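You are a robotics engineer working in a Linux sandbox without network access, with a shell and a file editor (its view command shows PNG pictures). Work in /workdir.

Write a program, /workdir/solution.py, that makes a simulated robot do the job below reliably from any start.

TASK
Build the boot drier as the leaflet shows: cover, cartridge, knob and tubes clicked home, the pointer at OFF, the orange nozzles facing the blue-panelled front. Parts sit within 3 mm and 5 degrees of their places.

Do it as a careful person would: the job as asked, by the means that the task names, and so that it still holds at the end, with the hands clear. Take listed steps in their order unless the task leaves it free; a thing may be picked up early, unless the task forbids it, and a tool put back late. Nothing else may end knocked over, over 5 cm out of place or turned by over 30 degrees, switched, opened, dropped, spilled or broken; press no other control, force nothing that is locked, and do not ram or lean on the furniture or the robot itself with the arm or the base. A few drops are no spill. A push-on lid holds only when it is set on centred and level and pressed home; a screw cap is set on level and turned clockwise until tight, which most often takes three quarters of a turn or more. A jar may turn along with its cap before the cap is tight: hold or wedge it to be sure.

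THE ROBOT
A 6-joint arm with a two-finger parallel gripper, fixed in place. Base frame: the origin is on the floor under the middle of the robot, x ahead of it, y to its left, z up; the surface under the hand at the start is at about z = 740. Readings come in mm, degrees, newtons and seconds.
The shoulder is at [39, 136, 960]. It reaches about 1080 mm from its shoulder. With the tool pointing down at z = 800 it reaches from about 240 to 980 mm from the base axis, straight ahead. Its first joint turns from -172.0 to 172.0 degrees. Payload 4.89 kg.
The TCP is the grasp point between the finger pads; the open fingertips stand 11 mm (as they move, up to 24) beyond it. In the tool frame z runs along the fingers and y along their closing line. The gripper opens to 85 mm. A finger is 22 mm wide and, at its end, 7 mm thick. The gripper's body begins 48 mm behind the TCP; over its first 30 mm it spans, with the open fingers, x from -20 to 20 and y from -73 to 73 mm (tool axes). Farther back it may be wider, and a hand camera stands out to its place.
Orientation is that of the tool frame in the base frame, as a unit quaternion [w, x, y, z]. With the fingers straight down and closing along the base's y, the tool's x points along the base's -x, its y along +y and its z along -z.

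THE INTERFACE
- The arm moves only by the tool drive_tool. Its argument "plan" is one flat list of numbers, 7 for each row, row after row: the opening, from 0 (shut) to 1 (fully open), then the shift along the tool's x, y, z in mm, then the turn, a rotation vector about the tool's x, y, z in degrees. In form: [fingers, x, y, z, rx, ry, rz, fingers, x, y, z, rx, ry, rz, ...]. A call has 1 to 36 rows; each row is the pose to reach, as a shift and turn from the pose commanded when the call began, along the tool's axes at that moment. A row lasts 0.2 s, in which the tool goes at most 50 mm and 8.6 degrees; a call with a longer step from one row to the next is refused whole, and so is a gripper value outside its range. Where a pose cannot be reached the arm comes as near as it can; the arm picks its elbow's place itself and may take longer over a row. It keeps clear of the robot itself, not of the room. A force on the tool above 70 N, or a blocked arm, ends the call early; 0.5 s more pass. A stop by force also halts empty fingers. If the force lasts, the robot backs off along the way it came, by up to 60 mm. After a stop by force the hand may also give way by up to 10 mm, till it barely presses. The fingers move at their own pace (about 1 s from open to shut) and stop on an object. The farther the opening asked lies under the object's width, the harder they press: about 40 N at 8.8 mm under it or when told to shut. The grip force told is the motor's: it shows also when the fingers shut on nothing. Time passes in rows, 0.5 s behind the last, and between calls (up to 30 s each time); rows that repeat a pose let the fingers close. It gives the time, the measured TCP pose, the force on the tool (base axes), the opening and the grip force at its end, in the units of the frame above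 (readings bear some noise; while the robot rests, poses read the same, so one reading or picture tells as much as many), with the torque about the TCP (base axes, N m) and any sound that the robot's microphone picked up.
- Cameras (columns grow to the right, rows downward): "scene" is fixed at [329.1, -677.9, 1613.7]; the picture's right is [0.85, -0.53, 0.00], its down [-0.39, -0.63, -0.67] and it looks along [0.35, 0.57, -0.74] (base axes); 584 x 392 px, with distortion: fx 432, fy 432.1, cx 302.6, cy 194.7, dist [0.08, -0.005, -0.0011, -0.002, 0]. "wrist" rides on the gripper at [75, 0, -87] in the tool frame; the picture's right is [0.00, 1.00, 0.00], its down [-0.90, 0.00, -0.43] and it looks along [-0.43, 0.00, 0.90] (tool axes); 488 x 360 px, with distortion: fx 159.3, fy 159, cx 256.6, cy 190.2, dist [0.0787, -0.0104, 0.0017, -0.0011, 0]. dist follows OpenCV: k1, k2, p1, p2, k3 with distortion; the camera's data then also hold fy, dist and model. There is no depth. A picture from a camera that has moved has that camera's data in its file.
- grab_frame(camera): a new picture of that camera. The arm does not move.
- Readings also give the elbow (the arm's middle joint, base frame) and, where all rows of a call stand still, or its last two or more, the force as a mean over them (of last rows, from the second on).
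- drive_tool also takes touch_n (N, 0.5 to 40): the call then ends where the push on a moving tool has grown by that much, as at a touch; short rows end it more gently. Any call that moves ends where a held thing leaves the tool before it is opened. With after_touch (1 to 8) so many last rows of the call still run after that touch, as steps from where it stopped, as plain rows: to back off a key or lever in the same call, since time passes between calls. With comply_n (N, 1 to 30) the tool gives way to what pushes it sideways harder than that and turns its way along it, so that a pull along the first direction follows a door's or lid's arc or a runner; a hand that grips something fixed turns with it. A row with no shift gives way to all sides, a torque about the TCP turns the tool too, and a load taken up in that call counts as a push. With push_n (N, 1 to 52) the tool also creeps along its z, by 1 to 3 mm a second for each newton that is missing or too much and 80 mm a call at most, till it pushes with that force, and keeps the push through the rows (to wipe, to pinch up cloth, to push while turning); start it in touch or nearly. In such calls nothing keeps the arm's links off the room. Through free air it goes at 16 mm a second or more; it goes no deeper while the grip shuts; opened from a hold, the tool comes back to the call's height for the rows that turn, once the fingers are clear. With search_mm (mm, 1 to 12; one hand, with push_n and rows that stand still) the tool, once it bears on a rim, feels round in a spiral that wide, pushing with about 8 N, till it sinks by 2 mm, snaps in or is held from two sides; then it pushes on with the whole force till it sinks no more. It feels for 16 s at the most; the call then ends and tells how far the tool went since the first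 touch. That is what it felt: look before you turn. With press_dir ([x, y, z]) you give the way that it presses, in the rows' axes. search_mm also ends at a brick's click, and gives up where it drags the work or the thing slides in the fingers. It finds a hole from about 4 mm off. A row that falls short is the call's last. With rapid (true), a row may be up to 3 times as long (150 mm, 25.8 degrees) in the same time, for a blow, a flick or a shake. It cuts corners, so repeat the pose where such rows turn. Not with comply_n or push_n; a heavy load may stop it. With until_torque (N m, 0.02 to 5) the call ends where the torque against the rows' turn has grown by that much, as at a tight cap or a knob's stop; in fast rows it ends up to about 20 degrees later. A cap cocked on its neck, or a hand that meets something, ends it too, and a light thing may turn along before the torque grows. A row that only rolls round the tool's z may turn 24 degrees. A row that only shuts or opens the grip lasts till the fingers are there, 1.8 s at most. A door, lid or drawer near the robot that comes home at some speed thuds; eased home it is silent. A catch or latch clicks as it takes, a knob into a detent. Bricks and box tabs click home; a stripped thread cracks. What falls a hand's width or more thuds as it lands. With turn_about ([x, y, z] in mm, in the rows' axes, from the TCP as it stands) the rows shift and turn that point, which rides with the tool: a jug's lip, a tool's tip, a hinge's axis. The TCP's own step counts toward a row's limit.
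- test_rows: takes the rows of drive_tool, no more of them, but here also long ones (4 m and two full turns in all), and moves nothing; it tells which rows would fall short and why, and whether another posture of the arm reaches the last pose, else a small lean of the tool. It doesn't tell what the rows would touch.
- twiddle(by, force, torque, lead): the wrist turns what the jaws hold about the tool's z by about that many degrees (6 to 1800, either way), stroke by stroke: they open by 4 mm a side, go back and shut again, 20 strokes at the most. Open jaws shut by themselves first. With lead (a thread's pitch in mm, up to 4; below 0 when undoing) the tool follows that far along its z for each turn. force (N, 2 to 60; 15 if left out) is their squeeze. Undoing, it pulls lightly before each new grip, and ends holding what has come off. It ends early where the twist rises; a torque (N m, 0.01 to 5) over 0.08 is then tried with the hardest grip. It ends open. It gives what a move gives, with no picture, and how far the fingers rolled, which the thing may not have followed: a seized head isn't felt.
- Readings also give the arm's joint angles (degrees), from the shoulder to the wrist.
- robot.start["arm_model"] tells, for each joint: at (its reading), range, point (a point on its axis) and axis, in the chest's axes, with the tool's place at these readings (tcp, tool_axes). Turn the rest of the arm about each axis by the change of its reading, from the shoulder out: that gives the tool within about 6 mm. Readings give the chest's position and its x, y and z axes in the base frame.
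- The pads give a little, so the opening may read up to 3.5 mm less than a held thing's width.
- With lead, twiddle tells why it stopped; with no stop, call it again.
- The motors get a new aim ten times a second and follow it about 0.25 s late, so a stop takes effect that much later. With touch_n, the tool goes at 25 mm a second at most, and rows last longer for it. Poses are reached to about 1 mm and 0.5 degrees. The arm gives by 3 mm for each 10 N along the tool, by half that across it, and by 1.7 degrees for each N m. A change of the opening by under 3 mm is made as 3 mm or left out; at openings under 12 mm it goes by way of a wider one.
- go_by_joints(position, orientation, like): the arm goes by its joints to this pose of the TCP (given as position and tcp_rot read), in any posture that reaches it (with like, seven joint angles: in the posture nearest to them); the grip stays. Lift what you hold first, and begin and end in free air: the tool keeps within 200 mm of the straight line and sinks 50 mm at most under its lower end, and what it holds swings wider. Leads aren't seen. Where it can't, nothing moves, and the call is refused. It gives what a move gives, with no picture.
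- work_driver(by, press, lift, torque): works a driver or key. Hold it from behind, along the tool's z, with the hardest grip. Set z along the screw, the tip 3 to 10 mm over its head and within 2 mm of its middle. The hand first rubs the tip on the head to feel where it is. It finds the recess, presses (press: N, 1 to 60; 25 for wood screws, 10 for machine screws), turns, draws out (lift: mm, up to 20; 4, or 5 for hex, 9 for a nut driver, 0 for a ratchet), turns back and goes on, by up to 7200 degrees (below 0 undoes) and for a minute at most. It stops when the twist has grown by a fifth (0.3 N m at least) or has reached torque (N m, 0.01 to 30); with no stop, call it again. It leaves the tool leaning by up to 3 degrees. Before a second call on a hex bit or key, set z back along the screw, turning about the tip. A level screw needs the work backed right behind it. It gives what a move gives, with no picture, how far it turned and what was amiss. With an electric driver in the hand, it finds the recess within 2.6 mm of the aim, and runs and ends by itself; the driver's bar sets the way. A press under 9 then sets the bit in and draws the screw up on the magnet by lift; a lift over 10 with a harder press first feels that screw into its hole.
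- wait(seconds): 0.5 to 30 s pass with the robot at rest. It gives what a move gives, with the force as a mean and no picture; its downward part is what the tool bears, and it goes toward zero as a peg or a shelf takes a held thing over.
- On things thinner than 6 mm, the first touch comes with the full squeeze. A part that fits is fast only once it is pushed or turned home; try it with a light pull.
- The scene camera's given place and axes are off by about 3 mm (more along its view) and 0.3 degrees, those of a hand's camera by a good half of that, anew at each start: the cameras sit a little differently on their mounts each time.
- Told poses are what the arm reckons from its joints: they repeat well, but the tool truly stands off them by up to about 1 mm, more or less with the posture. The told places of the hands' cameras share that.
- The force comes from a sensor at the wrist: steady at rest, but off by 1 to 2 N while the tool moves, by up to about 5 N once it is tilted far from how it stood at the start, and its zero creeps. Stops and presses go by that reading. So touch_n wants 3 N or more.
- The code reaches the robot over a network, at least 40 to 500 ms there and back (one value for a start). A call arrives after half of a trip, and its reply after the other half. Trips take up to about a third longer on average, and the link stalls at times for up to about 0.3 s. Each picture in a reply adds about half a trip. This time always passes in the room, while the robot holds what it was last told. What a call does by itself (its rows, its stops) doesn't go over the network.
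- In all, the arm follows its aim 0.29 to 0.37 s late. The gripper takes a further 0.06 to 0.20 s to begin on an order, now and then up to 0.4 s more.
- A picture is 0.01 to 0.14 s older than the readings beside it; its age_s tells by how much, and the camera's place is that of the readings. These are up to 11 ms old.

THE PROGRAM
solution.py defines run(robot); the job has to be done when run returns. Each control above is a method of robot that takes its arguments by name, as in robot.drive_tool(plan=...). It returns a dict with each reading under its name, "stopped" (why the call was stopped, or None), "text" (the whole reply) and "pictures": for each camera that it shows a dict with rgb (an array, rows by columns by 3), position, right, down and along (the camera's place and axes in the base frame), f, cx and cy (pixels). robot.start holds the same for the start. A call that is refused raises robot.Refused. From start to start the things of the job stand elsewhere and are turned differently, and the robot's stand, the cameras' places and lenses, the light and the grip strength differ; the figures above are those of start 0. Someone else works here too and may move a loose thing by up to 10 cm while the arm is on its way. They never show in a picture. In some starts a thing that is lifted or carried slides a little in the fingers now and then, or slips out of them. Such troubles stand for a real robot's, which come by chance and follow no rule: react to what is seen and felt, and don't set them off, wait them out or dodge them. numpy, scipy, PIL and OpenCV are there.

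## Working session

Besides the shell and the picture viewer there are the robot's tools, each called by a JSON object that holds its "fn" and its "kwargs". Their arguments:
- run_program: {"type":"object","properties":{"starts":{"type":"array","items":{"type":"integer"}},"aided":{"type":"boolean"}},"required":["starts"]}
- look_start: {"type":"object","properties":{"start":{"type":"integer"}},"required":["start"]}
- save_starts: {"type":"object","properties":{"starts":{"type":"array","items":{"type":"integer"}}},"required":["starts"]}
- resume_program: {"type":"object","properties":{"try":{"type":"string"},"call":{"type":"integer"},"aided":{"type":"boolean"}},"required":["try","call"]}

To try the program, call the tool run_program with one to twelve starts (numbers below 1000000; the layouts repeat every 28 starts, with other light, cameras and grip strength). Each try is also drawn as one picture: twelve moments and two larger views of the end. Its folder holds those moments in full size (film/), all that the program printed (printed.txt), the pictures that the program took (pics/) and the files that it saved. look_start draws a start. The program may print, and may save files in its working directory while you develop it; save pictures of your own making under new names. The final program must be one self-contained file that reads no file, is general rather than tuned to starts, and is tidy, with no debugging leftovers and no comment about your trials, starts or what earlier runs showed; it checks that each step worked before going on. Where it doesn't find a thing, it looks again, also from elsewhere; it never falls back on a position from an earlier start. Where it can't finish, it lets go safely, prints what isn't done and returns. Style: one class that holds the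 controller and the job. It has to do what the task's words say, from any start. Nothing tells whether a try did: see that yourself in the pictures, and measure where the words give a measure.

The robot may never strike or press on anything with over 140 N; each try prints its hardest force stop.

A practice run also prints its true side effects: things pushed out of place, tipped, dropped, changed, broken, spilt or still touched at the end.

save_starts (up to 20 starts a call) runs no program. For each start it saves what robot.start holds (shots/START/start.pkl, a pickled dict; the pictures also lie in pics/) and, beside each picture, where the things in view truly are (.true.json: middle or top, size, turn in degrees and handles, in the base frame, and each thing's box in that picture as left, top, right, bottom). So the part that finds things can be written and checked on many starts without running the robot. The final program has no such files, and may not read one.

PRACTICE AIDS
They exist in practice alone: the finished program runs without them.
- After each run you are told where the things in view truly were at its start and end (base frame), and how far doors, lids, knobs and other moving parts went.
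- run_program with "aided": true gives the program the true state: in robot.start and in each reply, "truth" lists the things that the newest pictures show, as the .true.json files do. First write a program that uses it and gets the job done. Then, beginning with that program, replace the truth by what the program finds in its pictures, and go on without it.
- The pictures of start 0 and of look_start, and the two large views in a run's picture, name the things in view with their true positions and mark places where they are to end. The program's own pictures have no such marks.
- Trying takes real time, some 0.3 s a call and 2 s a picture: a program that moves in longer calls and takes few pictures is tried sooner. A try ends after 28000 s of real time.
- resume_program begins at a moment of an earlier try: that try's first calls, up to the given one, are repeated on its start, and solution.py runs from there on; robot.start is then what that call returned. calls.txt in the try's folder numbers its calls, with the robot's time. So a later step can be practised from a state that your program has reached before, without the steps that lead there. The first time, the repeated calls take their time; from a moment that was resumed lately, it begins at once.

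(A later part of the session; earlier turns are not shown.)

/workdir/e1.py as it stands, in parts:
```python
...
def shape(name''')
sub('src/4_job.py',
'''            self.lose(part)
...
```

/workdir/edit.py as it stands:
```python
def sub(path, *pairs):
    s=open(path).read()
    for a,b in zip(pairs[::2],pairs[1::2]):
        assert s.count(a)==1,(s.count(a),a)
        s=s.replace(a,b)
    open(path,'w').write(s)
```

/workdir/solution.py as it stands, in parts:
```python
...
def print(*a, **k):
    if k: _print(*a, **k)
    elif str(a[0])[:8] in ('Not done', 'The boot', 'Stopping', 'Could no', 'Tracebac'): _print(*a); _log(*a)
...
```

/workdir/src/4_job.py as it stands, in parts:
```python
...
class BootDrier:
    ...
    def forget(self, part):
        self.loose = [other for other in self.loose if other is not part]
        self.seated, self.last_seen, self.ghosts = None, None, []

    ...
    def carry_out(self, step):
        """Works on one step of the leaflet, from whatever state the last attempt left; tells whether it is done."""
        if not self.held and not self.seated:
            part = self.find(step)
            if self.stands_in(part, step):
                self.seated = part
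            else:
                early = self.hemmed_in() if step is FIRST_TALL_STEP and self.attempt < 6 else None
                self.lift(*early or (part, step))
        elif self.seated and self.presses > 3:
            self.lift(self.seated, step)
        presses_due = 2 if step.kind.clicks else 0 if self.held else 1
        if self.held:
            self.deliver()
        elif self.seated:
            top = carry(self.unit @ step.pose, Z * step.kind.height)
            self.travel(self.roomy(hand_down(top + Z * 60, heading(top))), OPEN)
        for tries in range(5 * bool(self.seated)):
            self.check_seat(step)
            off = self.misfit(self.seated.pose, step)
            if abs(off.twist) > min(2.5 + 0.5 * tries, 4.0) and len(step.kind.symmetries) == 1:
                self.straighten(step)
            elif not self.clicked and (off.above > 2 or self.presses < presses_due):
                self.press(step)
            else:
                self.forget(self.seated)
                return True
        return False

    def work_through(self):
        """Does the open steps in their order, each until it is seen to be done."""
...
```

```bash
cd /workdir; cat src/1_shapes.py
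```

```text
"""Builds the boot drier: filter, cover, cartridge, knob, long tubes, nozzles, short tubes, caps.

Everything is found in the cameras' pictures by fitting the parts' known shapes to them. The functions
hold that geometry; the class BootDrier moves the robot and does the job.
Lengths are in mm, angles in degrees, poses are 4 x 4 matrices in the robot's base frame.
"""
from types import SimpleNamespace as Record

import cv2
import numpy as np
from scipy import ndimage
from scipy.spatial import cKDTree
from scipy.spatial.transform import Rotation

X, Y, Z = np.eye(3)


# ---------------------------------------------------------------- poses and solids

def shift(*offset):
    pose = np.eye(4)
    pose[:3, 3] = np.hstack(offset)
    return pose


def turn(vector):
    pose = np.eye(4)
    pose[:3, :3] = cv2.Rodrigues(np.radians(np.asarray(vector, float)))[0]
    return pose


def inverse(pose):
    return np.linalg.inv(pose)


def carry(pose, points):
    """The points, carried from a pose's own frame into the frame that it is given in."""
    return np.asarray(points) @ pose[:3, :3].T + pose[:3, 3]


def rotation_of(pose):
    return Rotation.from_matrix(pose[..., :3, :3]).as_rotvec(degrees=True)


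def angle_between(a, b):
    return np.degrees(np.arccos(np.clip(np.dot(a, b) / np.linalg.norm(a) / np.linalg.norm(b), -1, 1)))


def heading(vector):
    return np.degrees(np.arctan2(vector[1], vector[0]))


def wrap(angle):
    return (angle + 180) % 360 - 180


def ring(radius, z, x=0.0, y=0.0):
    """Points round a level circle."""
    a = np.arange(40) * np.pi / 20
    return np.c_[x + radius * np.cos(a), y + radius * np.sin(a), np.full(len(a), z)]


def oblong(length, width, z, x=0.0, y=0.0):
    """The corners of a level rectangle."""
    return np.array([[x + i * length / 2, y + j * width / 2, z] for i in (-1, 1) for j in (-1, 1)])


def drum(radius, z0, z1, x=0.0, y=0.0):
    """An upright solid cylinder."""
    return Record(pose=shift(x, y, (z0 + z1) / 2), half=np.array([radius, (z1 - z0) / 2]))


def block(length, width, z0, z1, x=0.0, y=0.0):
    """An upright solid box."""
    return Record(pose=shift(x, y, (z0 + z1) / 2), half=np.array([length, width, z1 - z0]) / 2)


def placed(solids, pose):
    return [Record(pose=pose @ s.pose, half=s.half) for s in solids]


def distance_to(solids, points):
    """Signed distance from each point to the nearest of the solids."""
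    points = np.asarray(points, float)
    flat = points.reshape(-1, 3)
    nearest = np.full(len(flat), 1e3)
    for solid in solids:
        q = (flat - solid.pose[:3, 3]) @ solid.pose[:3, :3]
        if len(solid.half) == 2:
            q = np.c_[np.hypot(q[:, 0], q[:, 1]), q[:, 2]]
        q = (np.abs(q) - solid.half).T
        nearest = np.minimum(nearest, np.sqrt((np.maximum(q, 0) ** 2).sum(0)) + np.minimum(q.max(0), 0))
    return nearest.reshape(points.shape[:-1])


# ---------------------------------------------------------------- the hand

OPEN = 85.0           # the widest opening
PLAY = 16.0           # how much wider than a part the fingers open round it
PAD_BALLS = 24        # how many of the hand's balls fill the finger pads


def fingertip(opening):
    """How far the fingertips stand beyond the TCP."""
    return min(57.15 * np.sqrt(1 - ((opening / 2 - 5) / 57.15) ** 2) - 31.9, 24.2)


def hand_outline(opening):
    """Convex pieces that cover what the hand's camera sees of the hand."""
    y, z = opening / 2, fingertip(opening)
    pad = [(y, z), (y + 8, z), (y, z - 40), (y + 15, z - 40), (y + 14, z - 18)]
    follower = [(y, z - 37), (y + 15, z - 36), (y + 27, z - 42), (y + 40, z - 75), (y, z - 55)]
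    link = [(y - 1, z - 46), (y + 14, z - 42), (y + 42, z - 72), (y + 42, -95), (5, -95), (5, -80)]
    pieces = [np.array([(x, side * b, c) for b, c in profile for x in (-half, half)], float)
              for profile, half in ((pad, 11.5), (follower, 14), (link, 20)) for side in (-1, 1)]
    return pieces + [np.vstack([oblong(60, 76, -58), oblong(78, 80, -95)])]


def hand_balls(opening):
    """Balls (x, y, z, radius) that fill the hand and wrist; the finger pads come first."""
    y, z = min(opening, OPEN) / 2, fingertip(min(opening, OPEN))
    balls = [(x, side * (y + 3.5), z - depth, 3.5)
             for depth in (3.5, 12, 22, 32) for x in (-8, 0, 8) for side in (-1, 1)]
    for side in (-1, 1):
        for x in (-7, 7):
            balls += [(x, side * (y + 7.5), z - 22, 6), (x, side * (y + 9), z - 34, 7),
                      (x, side * (y + 20), z - 49, 10), (x, side * (y + 26), z - 66, 10)]
        for x in (-12, 12):
            balls += [(x, side * (12.7 + k * (y - 5)), -81 + k * (z + 32), 8) for k in (0.3, 0.65, 1)]
        balls += [(0, side * (y / 2 + 32), -76, 21), (0, side * 24, -86, 24)]
    balls += [(0, 0, depth, 40) for depth in (-100, -135, -165, -200)] + [(0, 0, -74, 24)]
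    balls += [(0, 0, -245, 52), (0, 0, -280, 48), (-44, 0, -95, 17), (-44, 0, -120, 17),
              (55, 0, -122, 14), (82, -12, -102, 22), (82, 12, -102, 22)]
    return np.array(balls, float)


# ---------------------------------------------------------------- the kit

ALL_ROUND = range(0, 360, 15)
LEANS = [0, 180] + [side * a for a in (10, 20, 30, 38, 45, 52, 60, 75, 90, 105, 120, 135, 150, 165) for side in (1, -1)]


def outline(pieces, colour):
    """The edge of a thing of this colour that is made of these convex pieces."""
    return Record(hulls=[np.vstack(p) for p in pieces], window=False, colour=colour, sign=0, facing=None, sunk=-1.0)


def mark(hulls, sign, facing=Z):
    """The edge of a dark (sign 1) or bright (sign -1) patch that faces one way, seen through all of the hulls."""
    return Record(hulls=hulls, window=True, colour=None, sign=sign, facing=facing, sunk=-1.0)


def grips(centres, width, reaches, spins=(0,), flat=np.eye(4), worth=0.0, leans=LEANS):
    """Grips that close along y through the centres and come from any side round that line."""
    return [Record(pose=shift(centre) @ flat @ turn(Z * spin) @ turn(Y * (180 + lean))
                   @ shift(0, 0, reach - fingertip(width)),
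                   width=width, cost=worth + 1.5 * i + 0.5 * (reaches[0] - reach))
            for i, centre in enumerate(centres) for reach in reaches for spin in spins for lean in leans]


def end_grips(length, reach, leans=(0,)):
    """Grips from end to end of a round part, for when it lies with its side against something."""
    return grips([Z * length / 2], length, (reach,), (0, 180), turn(X * 90), worth=15.0, leans=leans)


def tips_down(opening):
    """Tool poses in which the fingertips bear on the origin from above."""
    return np.array([turn(Z * spin) @ turn(Y * (180 + lean)) @ shift(10 * np.sign(lean), 0, -fingertip(opening))
                     for spin in ALL_ROUND for lean in (0, 10, -10, 20, -20, 30, -30)])


def shape(name, colour, pieces, solids, holds, rests, spins, marks=(), clicks=False, press_width=0.0, top=None,
          flip=None):
    """A kind of part: how it looks, the room it takes, how it can lie, be held and be pressed, and its symmetry."""
    points = np.vstack([np.vstack(p) for p in pieces])
    low, high = points.min(0), points.max(0)
    grid = np.mgrid[[slice(a - 15, b + 15, 3) for a, b in zip(low, high)]].reshape(3, -1).T
    grid = np.random.default_rng(0).permutation(grid)
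    depth = distance_to(solids, grid)
    core = grid[(depth < -3) & (depth > -9)][:70]
    usable = [g for g in holds if distance_to(solids, carry(g.pose, hand_balls(g.width)[PAD_BALLS:, :3])).min() > 4
              and distance_to(solids, carry(g.pose, hand_balls(g.width + PLAY)[:PAD_BALLS, :3])).min() > 6]
    if flip is None:
        flip = shift(0, 0, high[2]) @ turn(Y * 180)
    return Record(name=name, colour=colour, points=points, solids=solids, height=high[2], core=core, flip=flip,
                  middle=(low + high) / 2, shell=grid[(depth > 7) & (depth < 14)][:110], grips=usable,
                  features=[outline(pieces, colour), *marks], rests=[turn(r) for r in rests],
                  symmetries=np.array([turn(Z * a) for a in np.arange(spins) * 360 / spins]),
                  clicks=clicks, presses=shift(0, 0, top or high[2]) @ tips_down(press_width), press_width=press_width)


ROUND_RESTS = ([0, 0, 0], [0, 90, 0], [0, 180, 0])
BOX_RESTS = ([0, 0, 0], [0, 180, 0], [0, 90, 0], [90, 0, 0])


def tube_shape(name, length):
    neck = length - 18
    pieces = [[ring(18.9, 0), ring(18.9, neck)], [ring(15.7, neck), ring(15.7, length - 1.2), ring(14.5, length)]]
    return shape(name, "dark", pieces,
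                 [drum(19, 0, neck), drum(16, neck, length)],
                 grips([Z * (neck - 11), Z * (length / 2 - 10), Z * 12], 38, (11,)), ROUND_RESTS, 24,
                 [mark([ring(13.1, length)], 1), mark([ring(13.1, 0)], 1, -Z)], clicks=True, press_width=22.0)


def nozzle_shape():
    stations = [(20.2, 0, 0, 0), (20.2, 0, 31, 5), (20, -6.5, 45, 30), (17.7, -19, 56.2, 54), (12.8, -51.7, 67.7, 74)]
    rings = [carry(shift(0, y, z) @ turn(X * a), ring(r, 0)) for r, y, z, a in stations]
    solids = []
    for (r0, y0, z0, _), (r1, y1, z1, _) in zip(stations, stations[1:]):
        pose = shift(0, y0, z0) @ turn(X * np.degrees(np.arctan2(y0 - y1, z1 - z0)))
        solids += placed([drum((r0 + r1) / 2, -4 * (z0 > 0), np.hypot(y1 - y0, z1 - z0))], pose)
    mouth = shift(0, *stations[-1][1:3]) @ turn(X * stations[-1][3])
    holds = (grips([Z * 32, Z * 20], 41, (10,), (90, 270)) + grips([Z * 9], 41, (9,), (0, 180), worth=4.0)
             + grips([(0, -35, 61.8)], 37, (9,), (0, 90, 180, 270), turn(X * 70), worth=12.0))
    openings = [mark([carry(mouth, ring(10.8, 0))], 1, mouth[:3, 2]), mark([ring(16.3, 0)], 1, -Z)]
    chord = mouth[:3, 3] / np.linalg.norm(mouth[:3, 3])
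    return shape("nozzle", "orange", list(zip(rings, rings[1:])), solids, holds, ([0, 0, 0], [0, 90, 0], [0, -90, 0]),
                 1, openings, top=70.0, flip=shift(mouth[:3, 3]) @ turn(180 * np.cross(X, chord)))


def box_grips(length, width, height, level, reaches):
    ends = [[0, 0, level], [0, 0, height / 2]] + [[s * (length / 2 - 14), 0, height / 2] for s in (-1, 1)]
    holds = grips(ends, width, reaches, (0, 180))
    holds += grips([[0, s * (width / 2 - 14), height / 2] for s in (-1, 1)], height, reaches[:1], (0, 180),
                   turn(X * 90), worth=4.0)
    if length < OPEN - 10:
        holds += grips(ends[:2], length, reaches, (90, 270), worth=3.0)
    return holds


FILTER = shape("filter", "white", [[oblong(71.6, 43.6, 0), oblong(71.2, 43.2, 22)]], [block(72, 44, 0, 22)],
               box_grips(72, 44, 22, 14, (8, 4)), BOX_RESTS, 2,
               [mark([oblong(71, 43, 22)], 0), mark([oblong(71, 43, 0)], 0, -Z)])
COVER = shape("cover", "blue", [[oblong(86, 58, 0), oblong(86, 58, 28)]], [block(86, 58, 0, 28)],
              box_grips(86, 58, 28, 18, (10,)), BOX_RESTS, 2,
              [mark([oblong(3.5, 38, 28, x)], 1) for x in (-30, 0, 30)], clicks=True)
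CARTRIDGE = shape("cartridge", "green", [[ring(14, 0), ring(14, 34)], [ring(16, 34), ring(16, 44), ring(14, 46)]],
                  [drum(14, 0, 34), drum(16, 34, 46)],
                  grips([Z * 40], 32, (16, 8)) + grips([Z * 14], 28, (10, 6), worth=5.0) + end_grips(46, 9),
                  ([0, 0, 0], [0, 87, 0], [0, 180, 0]), 24, clicks=True)
KNOB = shape("knob", "dark", [[ring(17.8, 0), ring(17.8, 18.8)]], [drum(18, 0, 20)],
             grips([Z * 11], 36, (7, 2), ALL_ROUND) + end_grips(21, 10, ALL_ROUND), ROUND_RESTS, 1,
             [mark([oblong(3.3, 15.5, 21.1, 0, 9.75)], -1)], clicks=True, top=20.0)
CAP = shape("cap", "yellow", [[ring(20.4, 0), ring(20.4, 39.6), ring(18.2, 47), ring(13.5, 53), ring(9, 55)]],
            [drum(20.5, 0, 44), drum(15, 44, 55)], grips([Z * 29, Z * 12], 41, (11,)) + end_grips(55, 14),
            ROUND_RESTS, 24)
LONG_TUBE = tube_shape("long tube", 148)
SHORT_TUBE = tube_shape("short tube", 88)
NOZZLE = nozzle_shape()

BOARD = 8.0           # thickness of the boards that the parts come on
TABLE_DEPTH = 800.0   # from the table's front edge to the wall

# The blower unit's frame: the origin lies on the table under its middle, y points to its back, where OFF is.
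# Parts in their places are turned as the unit is.
DECK = 66.0
TRAY, SCENT_SOCKET, SHAFT = (0, 45), (-36, -45), (36, -45)
REAR_SOCKETS = ((-105, 52), (105, 52))
FRONT_SOCKETS = ((-112, -50), (112, -50))
UNIT_SOLIDS = ([block(300, 186, 0, DECK), block(80, 52, DECK, 80, *TRAY), drum(18.5, DECK, 80, *SCENT_SOCKET),
                drum(3, DECK, 79, *SHAFT)] + [drum(24.5, DECK, 86, *s) for s in REAR_SOCKETS + FRONT_SOCKETS])
DECK_EDGE = mark([oblong(297.5, 181.5, DECK)], 0)
OPENINGS = {s: mark([ring(19.1, DECK, *s), ring(19.3, 84.7, *s)], 1) for s in REAR_SOCKETS + FRONT_SOCKETS}
OPENINGS[TRAY] = mark([oblong(72.8, 44.8, DECK, *TRAY), oblong(73, 45, 78.7, *TRAY)], 1)
OPENINGS[SCENT_SOCKET] = mark([ring(14.2, 78.8, *SCENT_SOCKET)], 1)

# The leaflet's steps: the part, where it goes, the height of its foot there, how deep it is plugged in,
# and how far it is left to slide down by itself because its seat has no room for the fingers.
LEAFLET = ((FILTER, [TRAY], DECK, 14, 9),
           (COVER, [TRAY], DECK, 14, 0),
           (CARTRIDGE, [SCENT_SOCKET], DECK, 14, 0),
           (KNOB, [SHAFT], DECK, 14, 0),
           (LONG_TUBE, REAR_SOCKETS, DECK, 20, 0),
           (NOZZLE, REAR_SOCKETS, DECK + 130, 18, 0),
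           (SHORT_TUBE, FRONT_SOCKETS, DECK, 20, 0),
           (CAP, FRONT_SOCKETS, DECK + 70, 18, 0))
STEPS = [Record(kind=kind, pose=shift(*place, level), depth=depth, slide=slide)
         for kind, places, level, depth, slide in LEAFLET for place in places]
FIRST_TALL_STEP = next(step for step in STEPS if step.kind is LONG_TUBE)
```

```bash
cd /workdir; cat > /tmp/e2.py <<'EOF'
from edit import sub
p = "src/4_job.py"
sub(p, '''            else:
                self.forget(self.seated)
                return True
        return False
''', '''            else:
                if step.kind.clicks and not self.clicked:
                    print(f"{step.kind.name}: it goes no deeper under firm presses, but no click was heard")
                self.forget(self.seated)
                return True
        return False
''')
EOF
PYTHONPATH=. python3 /tmp/e2.py; ./build.sh final; awk 'length > 120' solution.py; grep -c DEBUG solution.py; python3 -c "import solution; print('ok')"; python3 -m pyflakes solution.py 2>/dev/null; cp solution.py tmp/sol_045.py; rm -rf tmp/src_045; cp -r src tmp/src_045
```

```text
0
ok
```

{"fn": "run_program", "kwargs": {"starts": [182,136,137,138,139,140,141,142,143,144,145,146], "aided": false}}

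```text
start 182: the program ran to its end; ended at 1131 s after 419 calls; force stops 0; side effects: none; picture: runs/045_start182/film.png
truly, at the start (base frame, mm): blower unit middle [453.0, -277.0, 783.0], turned -17.0 degrees; orange boot nozzle middle [563.0, 20.0, 788.0], turned -91.0 degrees; orange boot nozzle middle [564.0, -595.0, 788.0], turned -92.0 degrees; yellow glove cap middle [691.0, -169.0, 767.0], turned 166.0 degrees; yellow glove cap middle [800.0, -549.0, 767.0], turned 44.0 degrees; air filter middle [626.0, -688.0, 751.0], turned 147.0 degrees; long tube middle [656.0, 20.0, 822.0], turned -91.0 degrees; long tube middle [656.0, -599.0, 822.0], turned -92.0 degrees; short tube middle [655.0, -54.0, 792.0], turned -91.0 degrees; short tube middle [659.0, -525.0, 792.0], turned -92.0 degrees; blue filter cover middle [453.0, 4.0, 762.0], turned -42.0 degrees; green scent cartridge middle [504.0, -519.0, 771.0], turned -92.0 degrees; timer knob middle [434.0, -517.0, 758.0], turned -92.0 degrees
truly, at the end (base frame, mm): blower unit middle [453.0, -277.0, 783.0], turned -17.0 degrees; orange boot nozzle middle [362.0, -214.0, 976.0], turned -16.0 degrees; orange boot nozzle middle [563.0, -275.0, 976.0], turned -17.0 degrees; yellow glove cap middle [546.0, -358.0, 904.0], turned -118.0 degrees; yellow glove cap middle [332.0, -294.0, 904.0], turned 109.0 degrees; air filter middle [466.0, -235.0, 817.0], turned 164.0 degrees; long tube middle [367.0, -198.0, 880.0], turned -134.0 degrees; long tube middle [568.0, -258.0, 880.0], turned -74.0 degrees; short tube middle [546.0, -358.0, 850.0], turned 44.0 degrees; short tube middle [331.0, -294.0, 850.0], turned -49.0 degrees; blue filter cover middle [466.0, -235.0,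 820.0], turned -16.0 degrees; green scent cartridge middle [406.0, -311.0, 829.0], turned -90.0 degrees; timer knob middle [475.0, -331.0, 816.0], turned -18.0 degrees
long tube: the fingers did not close on the cap
nozzle: the nozzle slipped out of the fingers
The boot drier is built.

start 136: the program ran to its end; ended at 861 s after 344 calls; force stops 0; side effects: none; picture: runs/045_start136/film.png
truly, at the start (base frame, mm): blower unit middle [566.0, -250.0, 783.0], turned -90.0 degrees; orange boot nozzle middle [562.0, 51.0, 788.0], turned -93.0 degrees; orange boot nozzle middle [633.0, -539.0, 788.0], turned -90.0 degrees; yellow glove cap middle [705.0, -131.0, 767.0], turned -146.0 degrees; yellow glove cap middle [743.0, -599.0, 767.0], turned -175.0 degrees; air filter middle [368.0, -484.0, 751.0], turned -10.0 degrees; long tube middle [654.0, 45.0, 822.0], turned -93.0 degrees; long tube middle [725.0, -539.0, 822.0], turned -90.0 degrees; short tube middle [649.0, -29.0, 792.0], turned -93.0 degrees; short tube middle [725.0, -465.0, 792.0], turned -90.0 degrees; blue filter cover middle [420.0, 28.0, 762.0], turned 77.0 degrees; green scent cartridge middle [564.0, -480.0, 763.0], turned 138.0 degrees; timer knob middle [500.0, -465.0, 758.0], turned -90.0 degrees; handle board middle [510.0, -730.0, 813.0], turned 0.0 degrees; filter board middle [610.0, -502.0, 752.0], turned -90.0 degrees
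truly, at the end (base frame, mm): blower unit middle [566.0, -251.0, 783.0], turned -90.0 degrees; orange boot nozzle middle [599.0, -146.0, 976.0], turned -89.0 degrees; orange boot nozzle middle [600.0, -355.0, 976.0], turned -90.0 degrees; yellow glove cap middle [514.0, -140.0, 904.0], turned 123.0 degrees; yellow glove cap middle [516.0, -364.0, 904.0], turned -85.0 degrees; air filter middle [610.0, -251.0, 817.0], turned 91.0 degrees; long tube middle [617.0, -146.0, 880.0], turned -111.0 degrees; long tube middle [618.0, -356.0, 880.0], turned -90.0 degrees; short tube middle [514.0, -140.0, 850.0], turned -36.0 degrees; short tube middle [516.0, -364.0, 850.0], turned 14.0 degrees; blue filter cover middle [610.0, -251.0, 820.0], turned 91.0 degrees; green scent cartridge middle [520.0, -216.0, 829.0], turned 111.0 degrees; timer knob middle [521.0, -288.0, 816.0], turned -90.0 degrees
The boot drier is built.

start 137: the program ran to its end; ended at 786 s after 290 calls; force stops 0; side effects: none; picture: runs/045_start137/film.png
truly, at the start (base frame, mm): blower unit middle [526.0, -107.0, 783.0], turned 176.0 degrees; orange boot nozzle middle [616.0, 128.0, 788.0], turned -89.0 degrees; orange boot nozzle middle [578.0, -472.0, 788.0], turned -98.0 degrees; yellow glove cap middle [745.0, 243.0, 767.0], turned -94.0 degrees; yellow glove cap middle [739.0, -44.0, 767.0], turned 11.0 degrees; air filter middle [419.0, -459.0, 759.0], turned -159.0 degrees; long tube middle [708.0, 129.0, 822.0], turned -89.0 degrees; long tube middle [669.0, -485.0, 822.0], turned -98.0 degrees; short tube middle [709.0, 55.0, 792.0], turned -89.0 degrees; short tube middle [680.0, -412.0, 792.0], turned -98.0 degrees; blue filter cover middle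 [483.0, 71.0, 762.0], turned 42.0 degrees; green scent cartridge middle [527.0, -389.0, 771.0], turned -98.0 degrees; timer knob middle [441.0, -381.0, 758.0], turned 116.0 degrees; cover board middle [594.0, 91.0, 752.0], turned -89.0 degrees; leaflet middle [918.0, -181.0, 873.0], turned -89.0 degrees; blue side brush middle [600.0, 271.0, 773.0], turned -90.0 degrees
truly, at the end (base frame, mm): blower unit middle [526.0, -107.0, 783.0], turned 176.0 degrees; orange boot nozzle middle [628.0, -148.0, 976.0], turned 178.0 degrees; orange boot nozzle middle [418.0, -135.0, 976.0], turned 179.0 degrees; yellow glove cap middle [417.0, -49.0, 904.0], turned -147.0 degrees; yellow glove cap middle [640.0, -64.0, 904.0], turned 62.0 degrees; air filter middle [522.0, -152.0, 817.0], turned 176.0 degrees; long tube middle [627.0, -165.0, 880.0], turned -113.0 degrees; long tube middle [418.0, -151.0, 880.0], turned -91.0 degrees; short tube middle [641.0, -64.0, 850.0], turned -96.0 degrees; short tube middle [417.0, -49.0, 850.0], turned 116.0 degrees; blue filter cover middle [523.0, -151.0, 820.0], turned -4.0 degrees; green scent cartridge middle [565.0, -64.0, 829.0], turned -59.0 degrees; timer knob middle [493.0, -59.0, 816.0], turned 175.0 degrees
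The boot drier is built.

start 138: the program ran to its end; ended at 864 s after 342 calls; force stops 1, the hardest at 70 N; side effects: none; picture: runs/045_start138/film.png
truly, at the start (base frame, mm): blower unit middle [557.0, -209.0, 783.0], turned 7.0 degrees; orange boot nozzle middle [560.0, 68.0, 788.0], turned -88.0 degrees; orange boot nozzle middle [600.0, -559.0, 788.0], turned -82.0 degrees; yellow glove cap middle [786.0, 143.0, 767.0], turned 118.0 degrees; yellow glove cap middle [347.0, -246.0, 767.0], turned 180.0 degrees; air filter middle [596.0, -448.0, 758.0], turned 35.0 degrees; long tube middle [652.0, 71.0, 822.0], turned -88.0 degrees; long tube middle [692.0, -546.0, 822.0], turned -82.0 degrees; short tube middle [655.0, -3.0, 792.0], turned -88.0 degrees; short tube middle [682.0, -473.0, 792.0], turned -82.0 degrees; blue filter cover middle [439.0, 28.0, 762.0], turned -88.0 degrees; green scent cartridge middle [528.0, -494.0, 771.0], turned -82.0 degrees; timer knob middle [451.0, -495.0, 758.0], turned 50.0 degrees; blue side brush middle [550.0, 259.0, 773.0], turned -90.0 degrees; blue side brush middle [550.0, 171.0, 773.0], turned -90.0 degrees; side brush board middle [550.0, 215.0, 755.0], turned -90.0 degrees
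truly, at the end (base frame, mm): blower unit middle [556.0, -208.0, 783.0], turned 7.0 degrees; orange boot nozzle middle [448.0, -187.0, 976.0], turned 7.0 degrees; orange boot nozzle middle [656.0, -160.0, 976.0], turned 6.0 degrees; yellow glove cap middle [674.0, -243.0, 904.0], turned 75.0 degrees; yellow glove cap middle [452.0, -272.0, 904.0], turned -160.0 degrees; air filter middle [551.0, -164.0, 817.0], turned 7.0 degrees; long tube middle [446.0, -170.0, 880.0], turned -123.0 degrees; long tube middle [654.0, -143.0, 880.0], turned -55.0 degrees; short tube middle [674.0, -244.0, 850.0], turned 53.0 degrees; short tube middle [452.0, -272.0, 850.0], turned -89.0 degrees; blue filter cover middle [551.0, -164.0, 820.0], turned -173.0 degrees; green scent cartridge middle [526.0, -257.0, 829.0], turned -60.0 degrees; timer knob middle [598.0, -248.0, 816.0], turned 7.0 degrees
cartridge: the fingers did not close on the cartridge
The boot drier is built.

start 139: the program ran to its end; ended at 927 s after 329 calls; force stops 0; side effects: none; picture: runs/045_start139/film.png
truly, at the start (base frame, mm): blower unit middle [491.0, -155.0, 783.0], turned -2.0 degrees; orange boot nozzle middle [637.0, 92.0, 788.0], turned -98.0 degrees; orange boot nozzle middle [541.0, -418.0, 788.0], turned -85.0 degrees; yellow glove cap middle [724.0, -259.0, 767.0], turned -153.0 degrees; yellow glove cap middle [711.0, -469.0, 767.0], turned -175.0 degrees; air filter middle [502.0, -537.0, 751.0], turned 145.0 degrees; long tube middle [728.0, 79.0, 822.0], turned -98.0 degrees; long tube middle [633.0, -410.0, 822.0], turned -85.0 degrees; short tube middle [717.0, 6.0, 792.0], turned -98.0 degrees; short tube middle [626.0, -336.0, 792.0],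 turned -85.0 degrees; blue filter cover middle [520.0, 55.0, 762.0], turned 147.0 degrees; green scent cartridge middle [472.0, -350.0, 771.0], turned -85.0 degrees; timer knob middle [404.0, -343.0, 758.0], turned -4.0 degrees; cover board middle [609.0, 59.0, 752.0], turned -98.0 degrees; blue side brush middle [550.0, 221.0, 773.0], turned -90.0 degrees; blue side brush middle [550.0, 309.0, 773.0], turned -90.0 degrees
truly, at the end (base frame, mm): blower unit middle [491.0, -155.0, 783.0], turned -2.0 degrees; orange boot nozzle middle [388.0, -117.0, 976.0], turned -2.0 degrees; orange boot nozzle middle [597.0, -124.0, 976.0], turned -4.0 degrees; yellow glove cap middle [378.0, -201.0, 904.0], turned 123.0 degrees; yellow glove cap middle [602.0, -210.0, 904.0], turned -177.0 degrees; air filter middle [492.0, -111.0, 817.0], turned 178.0 degrees; long tube middle [388.0, -100.0, 880.0], turned -137.0 degrees; long tube middle [598.0, -107.0, 880.0], turned -65.0 degrees; short tube middle [601.0, -210.0, 850.0], turned -123.0 degrees; short tube middle [377.0, -201.0, 850.0], turned -32.0 degrees; blue filter cover middle [493.0, -111.0, 820.0], turned -3.0 degrees; green scent cartridge middle [454.0, -199.0, 829.0], turned -78.0 degrees; timer knob middle [525.0, -202.0, 816.0], turned -4.0 degrees
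cover: the fingers did not close on the cover
cover: there was no room to take the cover
The boot drier is built.

start 140: the program ran to its end; ended at 983 s after 350 calls; force stops 0; side effects: none; picture: runs/045_start140/film.png
truly, at the start (base frame, mm): blower unit middle [554.0, -160.0, 783.0], turned 178.0 degrees; orange boot nozzle middle [646.0, 159.0, 788.0], turned -80.0 degrees; orange boot nozzle middle [737.0, -482.0, 788.0], turned -91.0 degrees; yellow glove cap middle [807.0, -101.0, 767.0], turned -11.0 degrees; yellow glove cap middle [459.0, -324.0, 767.0], turned -93.0 degrees; air filter middle [758.0, -396.0, 759.0], turned 55.0 degrees; long tube middle [736.0, 176.0, 822.0], turned -80.0 degrees; long tube middle [829.0, -484.0, 822.0], turned -91.0 degrees; short tube middle [750.0, 103.0, 792.0], turned -80.0 degrees; short tube middle [831.0, -410.0, 792.0], turned -91.0 degrees; blue filter cover middle [539.0, 106.0, 762.0], turned -53.0 degrees; green scent cartridge middle [664.0, -412.0, 763.0], turned -136.0 degrees; timer knob middle [606.0, -405.0, 758.0], turned -91.0 degrees; cover board middle [630.0, 118.0, 752.0], turned -80.0 degrees; leaflet middle [966.0, -74.0, 873.0], turned -88.0 degrees; filter board middle [715.0, -444.0, 752.0], turned -91.0 degrees
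truly, at the end (base frame, mm): blower unit middle [551.0, -159.0, 783.0], turned 177.0 degrees; orange boot nozzle middle [445.0, -188.0, 976.0], turned 177.0 degrees; orange boot nozzle middle [654.0, -198.0, 976.0], turned 178.0 degrees; yellow glove cap middle [665.0, -114.0, 904.0], turned 178.0 degrees; yellow glove cap middle [442.0, -103.0, 904.0], turned -178.0 degrees; air filter middle [549.0, -203.0, 817.0], turned -3.0 degrees; long tube middle [444.0, -205.0, 880.0], turned -126.0 degrees; long tube middle [654.0, -215.0, 880.0], turned -76.0 degrees; short tube middle [665.0, -113.0, 850.0], turned -89.0 degrees; short tube middle [441.0, -103.0, 850.0], turned -162.0 degrees; blue filter cover middle [549.0, -203.0, 820.0], turned 177.0 degrees; green scent cartridge middle [589.0, -115.0, 829.0], turned -164.0 degrees; timer knob middle [517.0, -111.0, 816.0], turned 178.0 degrees
cover: the fingers did not close on the cover
nozzle: the nozzle is not where it seemed to be
The boot drier is built.

start 141: the program ran to its end; ended at 775 s after 314 calls; force stops 0; side effects: none; picture: runs/045_start141/film.png
truly, at the start (base frame, mm): blower unit middle [516.0, -500.0, 783.0], turned -134.0 degrees; orange boot nozzle middle [741.0, -326.0, 788.0], turned -135.0 degrees; orange boot nozzle middle [349.0, -758.0, 788.0], turned -135.0 degrees; yellow glove cap middle [376.0, -364.0, 767.0], turned -41.0 degrees; yellow glove cap middle [196.0, -462.0, 767.0], turned 72.0 degrees; air filter middle [296.0, -812.0, 751.0], turned 111.0 degrees; long tube middle [806.0, -391.0, 822.0], turned -135.0 degrees; long tube middle [414.0, -823.0, 822.0], turned -135.0 degrees; short tube middle [753.0, -444.0, 792.0], turned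 -135.0 degrees; short tube middle [467.0, -771.0, 792.0], turned -135.0 degrees; blue filter cover middle [628.0, -265.0, 762.0], turned -135.0 degrees; green scent cartridge middle [354.0, -676.0, 763.0], turned 33.0 degrees; timer knob middle [307.0, -612.0, 758.0], turned -135.0 degrees; blue side brush middle [793.0, -197.0, 773.0], turned -135.0 degrees; cover board middle [699.0, -336.0, 752.0], turned -135.0 degrees; blue side brush middle [855.0, -135.0, 773.0], turned -135.0 degrees
truly, at the end (base frame, mm): blower unit middle [516.0, -500.0, 783.0], turned -134.0 degrees; orange boot nozzle middle [614.0, -449.0, 976.0], turned -134.0 degrees; orange boot nozzle middle [467.0, -599.0, 976.0], turned -134.0 degrees; yellow glove cap middle [558.0, -385.0, 904.0], turned -73.0 degrees; yellow glove cap middle [402.0, -545.0, 904.0], turned -151.0 degrees; air filter middle [548.0, -531.0, 817.0], turned 46.0 degrees; long tube middle [626.0, -461.0, 880.0], turned -143.0 degrees; long tube middle [479.0, -611.0, 880.0], turned -133.0 degrees; short tube middle [558.0, -385.0, 850.0], turned 135.0 degrees; short tube middle [401.0, -545.0, 850.0], turned -142.0 degrees; blue filter cover middle [547.0, -531.0, 820.0], turned -134.0 degrees; green scent cartridge middle [508.0, -442.0, 829.0], turned -143.0 degrees; timer knob middle [458.0, -494.0, 816.0], turned -134.0 degrees
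cartridge: the fingers did not close on the cartridge
The boot drier is built.

start 142: the program ran to its end; ended at 974 s after 408 calls; force stops 0; side effects: none; picture: runs/045_start142/film.png
truly, at the start (base frame, mm): blower unit middle [496.0, -286.0, 783.0], turned -162.0 degrees; orange boot nozzle middle [591.0, 21.0, 788.0], turned -86.0 degrees; orange boot nozzle middle [630.0, -632.0, 788.0], turned -98.0 degrees; yellow glove cap middle [580.0, -45.0, 775.0], turned 37.0 degrees; yellow glove cap middle [549.0, -618.0, 775.0], turned -87.0 degrees; air filter middle [329.0, -525.0, 751.0], turned 91.0 degrees; long tube middle [683.0, 28.0, 822.0], turned -86.0 degrees; long tube middle [721.0, -645.0, 822.0], turned -98.0 degrees; short tube middle [688.0, -46.0, 792.0], turned -86.0 degrees; short tube middle [732.0, -572.0, 792.0], turned -98.0 degrees; blue filter cover middle [471.0, -25.0, 762.0], turned -86.0 degrees; green scent cartridge middle [579.0, -549.0, 771.0], turned -98.0 degrees; timer knob middle [510.0, -539.0, 758.0], turned -98.0 degrees; cover board middle [571.0, -17.0, 752.0], turned -86.0 degrees
truly, at the end (base frame, mm): blower unit middle [496.0, -286.0, 783.0], turned -163.0 degrees; orange boot nozzle middle [607.0, -287.0, 976.0], turned -163.0 degrees; orange boot nozzle middle [406.0, -351.0, 976.0], turned -163.0 degrees; yellow glove cap middle [588.0, -204.0, 904.0], turned 6.0 degrees; yellow glove cap middle [373.0, -271.0, 904.0], turned 24.0 degrees; air filter middle [509.0, -329.0, 817.0], turned -162.0 degrees; long tube middle [611.0, -304.0, 880.0], turned -113.0 degrees; long tube middle [411.0, -367.0, 880.0], turned -107.0 degrees; short tube middle [587.0, -204.0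, 850.0], turned -99.0 degrees; short tube middle [374.0, -272.0, 850.0], turned -165.0 degrees; blue filter cover middle [509.0, -329.0, 820.0], turned -163.0 degrees; green scent cartridge middle [516.0, -232.0, 829.0], turned -91.0 degrees; timer knob middle [448.0, -253.0, 816.0], turned -163.0 degrees
filter: the filter slipped out of the fingers
filter: the filter slipped out of the fingers
knob: the knob slipped out of the fingers
The boot drier is built.

start 143: the program ran to its end; ended at 854 s after 349 calls; force stops 0; side effects: none; picture: runs/045_start143/film.png
truly, at the start (base frame, mm): blower unit middle [644.0, -303.0, 783.0], turned -90.0 degrees; orange boot nozzle middle [696.0, 19.0, 788.0], turned -85.0 degrees; orange boot nozzle middle [733.0, -589.0, 788.0], turned -90.0 degrees; yellow glove cap middle [484.0, -325.0, 767.0], turned -166.0 degrees; yellow glove cap middle [791.0, -316.0, 767.0], turned -43.0 degrees; air filter middle [428.0, -494.0, 751.0], turned -134.0 degrees; long tube middle [788.0, 26.0, 822.0], turned -85.0 degrees; long tube middle [825.0, -589.0, 822.0], turned -90.0 degrees; short tube middle [794.0, -47.0, 792.0], turned -85.0 degrees; short tube middle [825.0, -515.0, 792.0], turned -90.0 degrees; blue filter cover middle [592.0, -44.0, 762.0], turned 160.0 degrees; green scent cartridge middle [662.0, -530.0, 763.0], turned 79.0 degrees; timer knob middle [600.0, -515.0, 758.0], turned -90.0 degrees; cover board middle [676.0, -20.0, 752.0], turned -85.0 degrees; blue side brush middle [650.0, 121.0, 773.0], turned -90.0 degrees; side brush board middle [650.0, 165.0, 755.0], turned -90.0 degrees
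truly, at the end (base frame, mm): blower unit middle [644.0, -303.0, 783.0], turned -90.0 degrees; orange boot nozzle middle [679.0, -199.0, 976.0], turned -91.0 degrees; orange boot nozzle middle [678.0, -408.0, 976.0], turned -90.0 degrees; yellow glove cap middle [594.0, -191.0, 904.0], turned 123.0 degrees; yellow glove cap middle [592.0, -415.0, 904.0], turned 156.0 degrees; air filter middle [688.0, -303.0, 817.0], turned -90.0 degrees; long tube middle [696.0, -199.0, 880.0], turned -100.0 degrees; long tube middle [695.0, -409.0, 880.0], turned -88.0 degrees; short tube middle [594.0, -191.0, 850.0], turned -101.0 degrees; short tube middle [593.0, -415.0, 850.0], turned -69.0 degrees; blue filter cover middle [688.0, -303.0, 820.0], turned 90.0 degrees; green scent cartridge middle [598.0, -267.0, 829.0], turned 115.0 degrees; timer knob middle [598.0, -339.0, 816.0], turned -89.0 degrees
cover: the fingers did not close on the cover
The boot drier is built.

start 144: the program ran to its end; ended at 903 s after 380 calls; force stops 0; side effects: none; picture: runs/045_start144/film.png
truly, at the start (base frame, mm): blower unit middle [538.0, -197.0, 783.0], turned 177.0 degrees; orange boot nozzle middle [590.0, 103.0, 788.0], turned -81.0 degrees; orange boot nozzle middle [522.0, -436.0, 788.0], turned -83.0 degrees; yellow glove cap middle [909.0, 60.0, 767.0], turned -114.0 degrees; yellow glove cap middle [781.0, -534.0, 767.0], turned -21.0 degrees; air filter middle [562.0, -546.0, 751.0], turned 17.0 degrees; long tube middle [681.0, 117.0, 822.0], turned -81.0 degrees; long tube middle [614.0, -425.0, 822.0], turned -83.0 degrees; short tube middle [693.0, 44.0, 792.0], turned -81.0 degrees; short tube middle [605.0, -352.0, 792.0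], turned -83.0 degrees; blue filter cover middle [487.0, 43.0, 762.0], turned -148.0 degrees; green scent cartridge middle [451.0, -370.0, 771.0], turned -83.0 degrees; timer knob middle [382.0, -378.0, 758.0], turned -83.0 degrees; blue side brush middle [550.0, 221.0, 773.0], turned -90.0 degrees; blue side brush middle [550.0, 309.0, 773.0], turned -90.0 degrees; side brush board middle [550.0, 265.0, 755.0], turned -90.0 degrees
truly, at the end (base frame, mm): blower unit middle [539.0, -194.0, 783.0], turned 177.0 degrees; orange boot nozzle middle [432.0, -222.0, 976.0], turned 177.0 degrees; orange boot nozzle middle [642.0, -234.0, 976.0], turned 177.0 degrees; yellow glove cap middle [654.0, -150.0, 904.0], turned 92.0 degrees; yellow glove cap middle [430.0, -137.0, 904.0], turned -142.0 degrees; air filter middle [537.0, -238.0, 817.0], turned -3.0 degrees; long tube middle [431.0, -239.0, 880.0], turned -131.0 degrees; long tube middle [641.0, -251.0, 880.0], turned -76.0 degrees; short tube middle [654.0, -150.0, 850.0], turned -89.0 degrees; short tube middle [430.0, -137.0, 850.0], turned 90.0 degrees; blue filter cover middle [536.0, -238.0, 820.0], turned 176.0 degrees; green scent cartridge middle [578.0, -150.0, 829.0], turned -58.0 degrees; timer knob middle [506.0, -146.0, 816.0], turned 177.0 degrees
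filter: the fingers did not close on the filter
The boot drier is built.

start 145: the program ran to its end; ended at 1113 s after 438 calls; force stops 0; side effects: none; picture: runs/045_start145/film.png
truly, at the start (base frame, mm): blower unit middle [532.0, -165.0, 783.0], turned 177.0 degrees; orange boot nozzle middle [564.0, 73.0, 788.0], turned -90.0 degrees; orange boot nozzle middle [604.0, -432.0, 788.0], turned -93.0 degrees; yellow glove cap middle [752.0, 42.0, 767.0], turned 36.0 degrees; yellow glove cap middle [351.0, -502.0, 767.0], turned 15.0 degrees; air filter middle [526.0, -475.0, 757.0], turned 90.0 degrees; long tube middle [657.0, 73.0, 822.0], turned -90.0 degrees; long tube middle [696.0, -436.0, 822.0], turned -93.0 degrees; short tube middle [657.0, -1.0, 792.0], turned -90.0 degrees; short tube middle [699.0, -362.0, 792.0], turned -93.0 degrees; blue filter cover middle [442.0, 34.0, 762.0], turned -90.0 degrees; green scent cartridge middle [544.0, -355.0, 771.0], turned -93.0 degrees; timer knob middle [474.0, -352.0, 758.0], turned -93.0 degrees; blue side brush middle [550.0, 221.0, 773.0], turned -90.0 degrees; blue side brush middle [550.0, 309.0, 773.0], turned -90.0 degrees; side brush board middle [550.0, 265.0, 755.0], turned -90.0 degrees
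truly, at the end (base frame, mm): blower unit middle [532.0, -165.0, 783.0], turned 177.0 degrees; orange boot nozzle middle [424.0, -193.0, 976.0], turned 178.0 degrees; orange boot nozzle middle [635.0, -206.0, 976.0], turned 176.0 degrees; yellow glove cap middle [646.0, -122.0, 904.0], turned -102.0 degrees; yellow glove cap middle [423.0, -109.0, 904.0], turned 152.0 degrees; air filter middle [530.0, -210.0, 817.0], turned -3.0 degrees; long tube middle [424.0, -211.0, 880.0], turned -139.0 degrees; long tube middle [634.0, -223.0, 880.0], turned -87.0 degrees; short tube middle [647.0, -121.0, 850.0], turned -73.0 degrees; short tube middle [423.0, -108.0, 850.0], turned 147.0 degrees; blue filter cover middle [529.0, -210.0, 820.0], turned 177.0 degrees; green scent cartridge middle [570.0, -122.0, 829.0], turned -64.0 degrees; timer knob middle [499.0, -118.0, 816.0], turned 177.0 degrees; cover board middle [542.0, 34.0, 752.0], turned -90.0 degrees
filter: the fingers did not close on the filter
filter: the filter is not where it seemed to be
filter: the filter slipped out of the fingers
The boot drier is built.

start 146: the program ran to its end; ended at 757 s after 275 calls; force stops 0; side effects: none; picture: runs/045_start146/film.png
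truly, at the start (base frame, mm): blower unit middle [579.0, -242.0, 783.0], turned -180.0 degrees; orange boot nozzle middle [709.0, 65.0, 788.0], turned -91.0 degrees; orange boot nozzle middle [653.0, -482.0, 788.0], turned -94.0 degrees; yellow glove cap middle [756.0, -89.0, 767.0], turned -170.0 degrees; yellow glove cap middle [728.0, -579.0, 767.0], turned 90.0 degrees; air filter middle [549.0, -587.0, 751.0], turned 30.0 degrees; long tube middle [802.0, 63.0, 822.0], turned -91.0 degrees; long tube middle [745.0, -488.0, 822.0], turned -94.0 degrees; short tube middle [800.0, -11.0, 792.0], turned -91.0 degrees; short tube middle [750.0, -414.0, 792.0], turned -94.0 degrees; blue filter cover middle [586.0, 31.0, 762.0], turned -91.0 degrees; green scent cartridge middle [595.0, -404.0, 771.0], turned -94.0 degrees; timer knob middle [526.0, -381.0, 758.0], turned 172.0 degrees; filter board middle [633.0, -444.0, 752.0], turned -94.0 degrees; leaflet middle [922.0, -305.0, 873.0], turned -90.0 degrees
truly, at the end (base frame, mm): blower unit middle [579.0, -242.0, 783.0], turned -180.0 degrees; orange boot nozzle middle [474.0, -277.0, 976.0], turned 180.0 degrees; orange boot nozzle middle [684.0, -276.0, 976.0], turned 180.0 degrees; yellow glove cap middle [691.0, -191.0, 904.0], turned 119.0 degrees; yellow glove cap middle [467.0, -192.0, 904.0], turned 148.0 degrees; air filter middle [579.0, -286.0, 817.0], turned 0.0 degrees; long tube middle [474.0, -294.0, 880.0], turned -144.0 degrees; long tube middle [684.0, -293.0, 880.0], turned -93.0 degrees; short tube middle [691.0, -191.0, 850.0], turned -106.0 degrees; short tube middle [467.0, -192.0, 850.0], turned -119.0 degrees; blue filter cover middle [579.0, -286.0, 820.0], turned -180.0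 degrees; green scent cartridge middle [615.0, -196.0, 829.0], turned -78.0 degrees; timer knob middle [543.0, -196.0, 816.0], turned 179.0 degrees
The boot drier is built.
```

```bash
cd /workdir; cmp solution.py tmp/sol_045.py && echo "solution.py is the file that ran"; ls runs | grep '^045'; ls runs/045_start182; for d in runs/045_start*; do echo "== $d"; cat $d/printed.txt; done
```

```text
solution.py is the file that ran
045_start136
045_start137
045_start138
045_start139
045_start140
045_start141
045_start142
045_start143
045_start144
045_start145
045_start146
045_start182
calls.txt
film
film.png
pics
printed.txt
solution.py
== runs/045_start136
The boot drier is built.
== runs/045_start137
The boot drier is built.
== runs/045_start138
cartridge: the fingers did not close on the cartridge
The boot drier is built.
== runs/045_start139
cover: the fingers did not close on the cover
cover: there was no room to take the cover
The boot drier is built.
== runs/045_start140
cover: the fingers did not close on the cover
nozzle: the nozzle is not where it seemed to be
The boot drier is built.
== runs/045_start141
cartridge: the fingers did not close on the cartridge
The boot drier is built.
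== runs/045_start142
filter: the filter slipped out of the fingers
filter: the filter slipped out of the fingers
knob: the knob slipped out of the fingers
The boot drier is built.
== runs/045_start143
cover: the fingers did not close on the cover
The boot drier is built.
== runs/045_start144
filter: the fingers did not close on the filter
The boot drier is built.
== runs/045_start145
filter: the fingers did not close on the filter
filter: the filter is not where it seemed to be
filter: the filter slipped out of the fingers
The boot drier is built.
== runs/045_start146
The boot drier is built.
== runs/045_start182
long tube: the fingers did not close on the cap
nozzle: the nozzle slipped out of the fingers
The boot drier is built.
```

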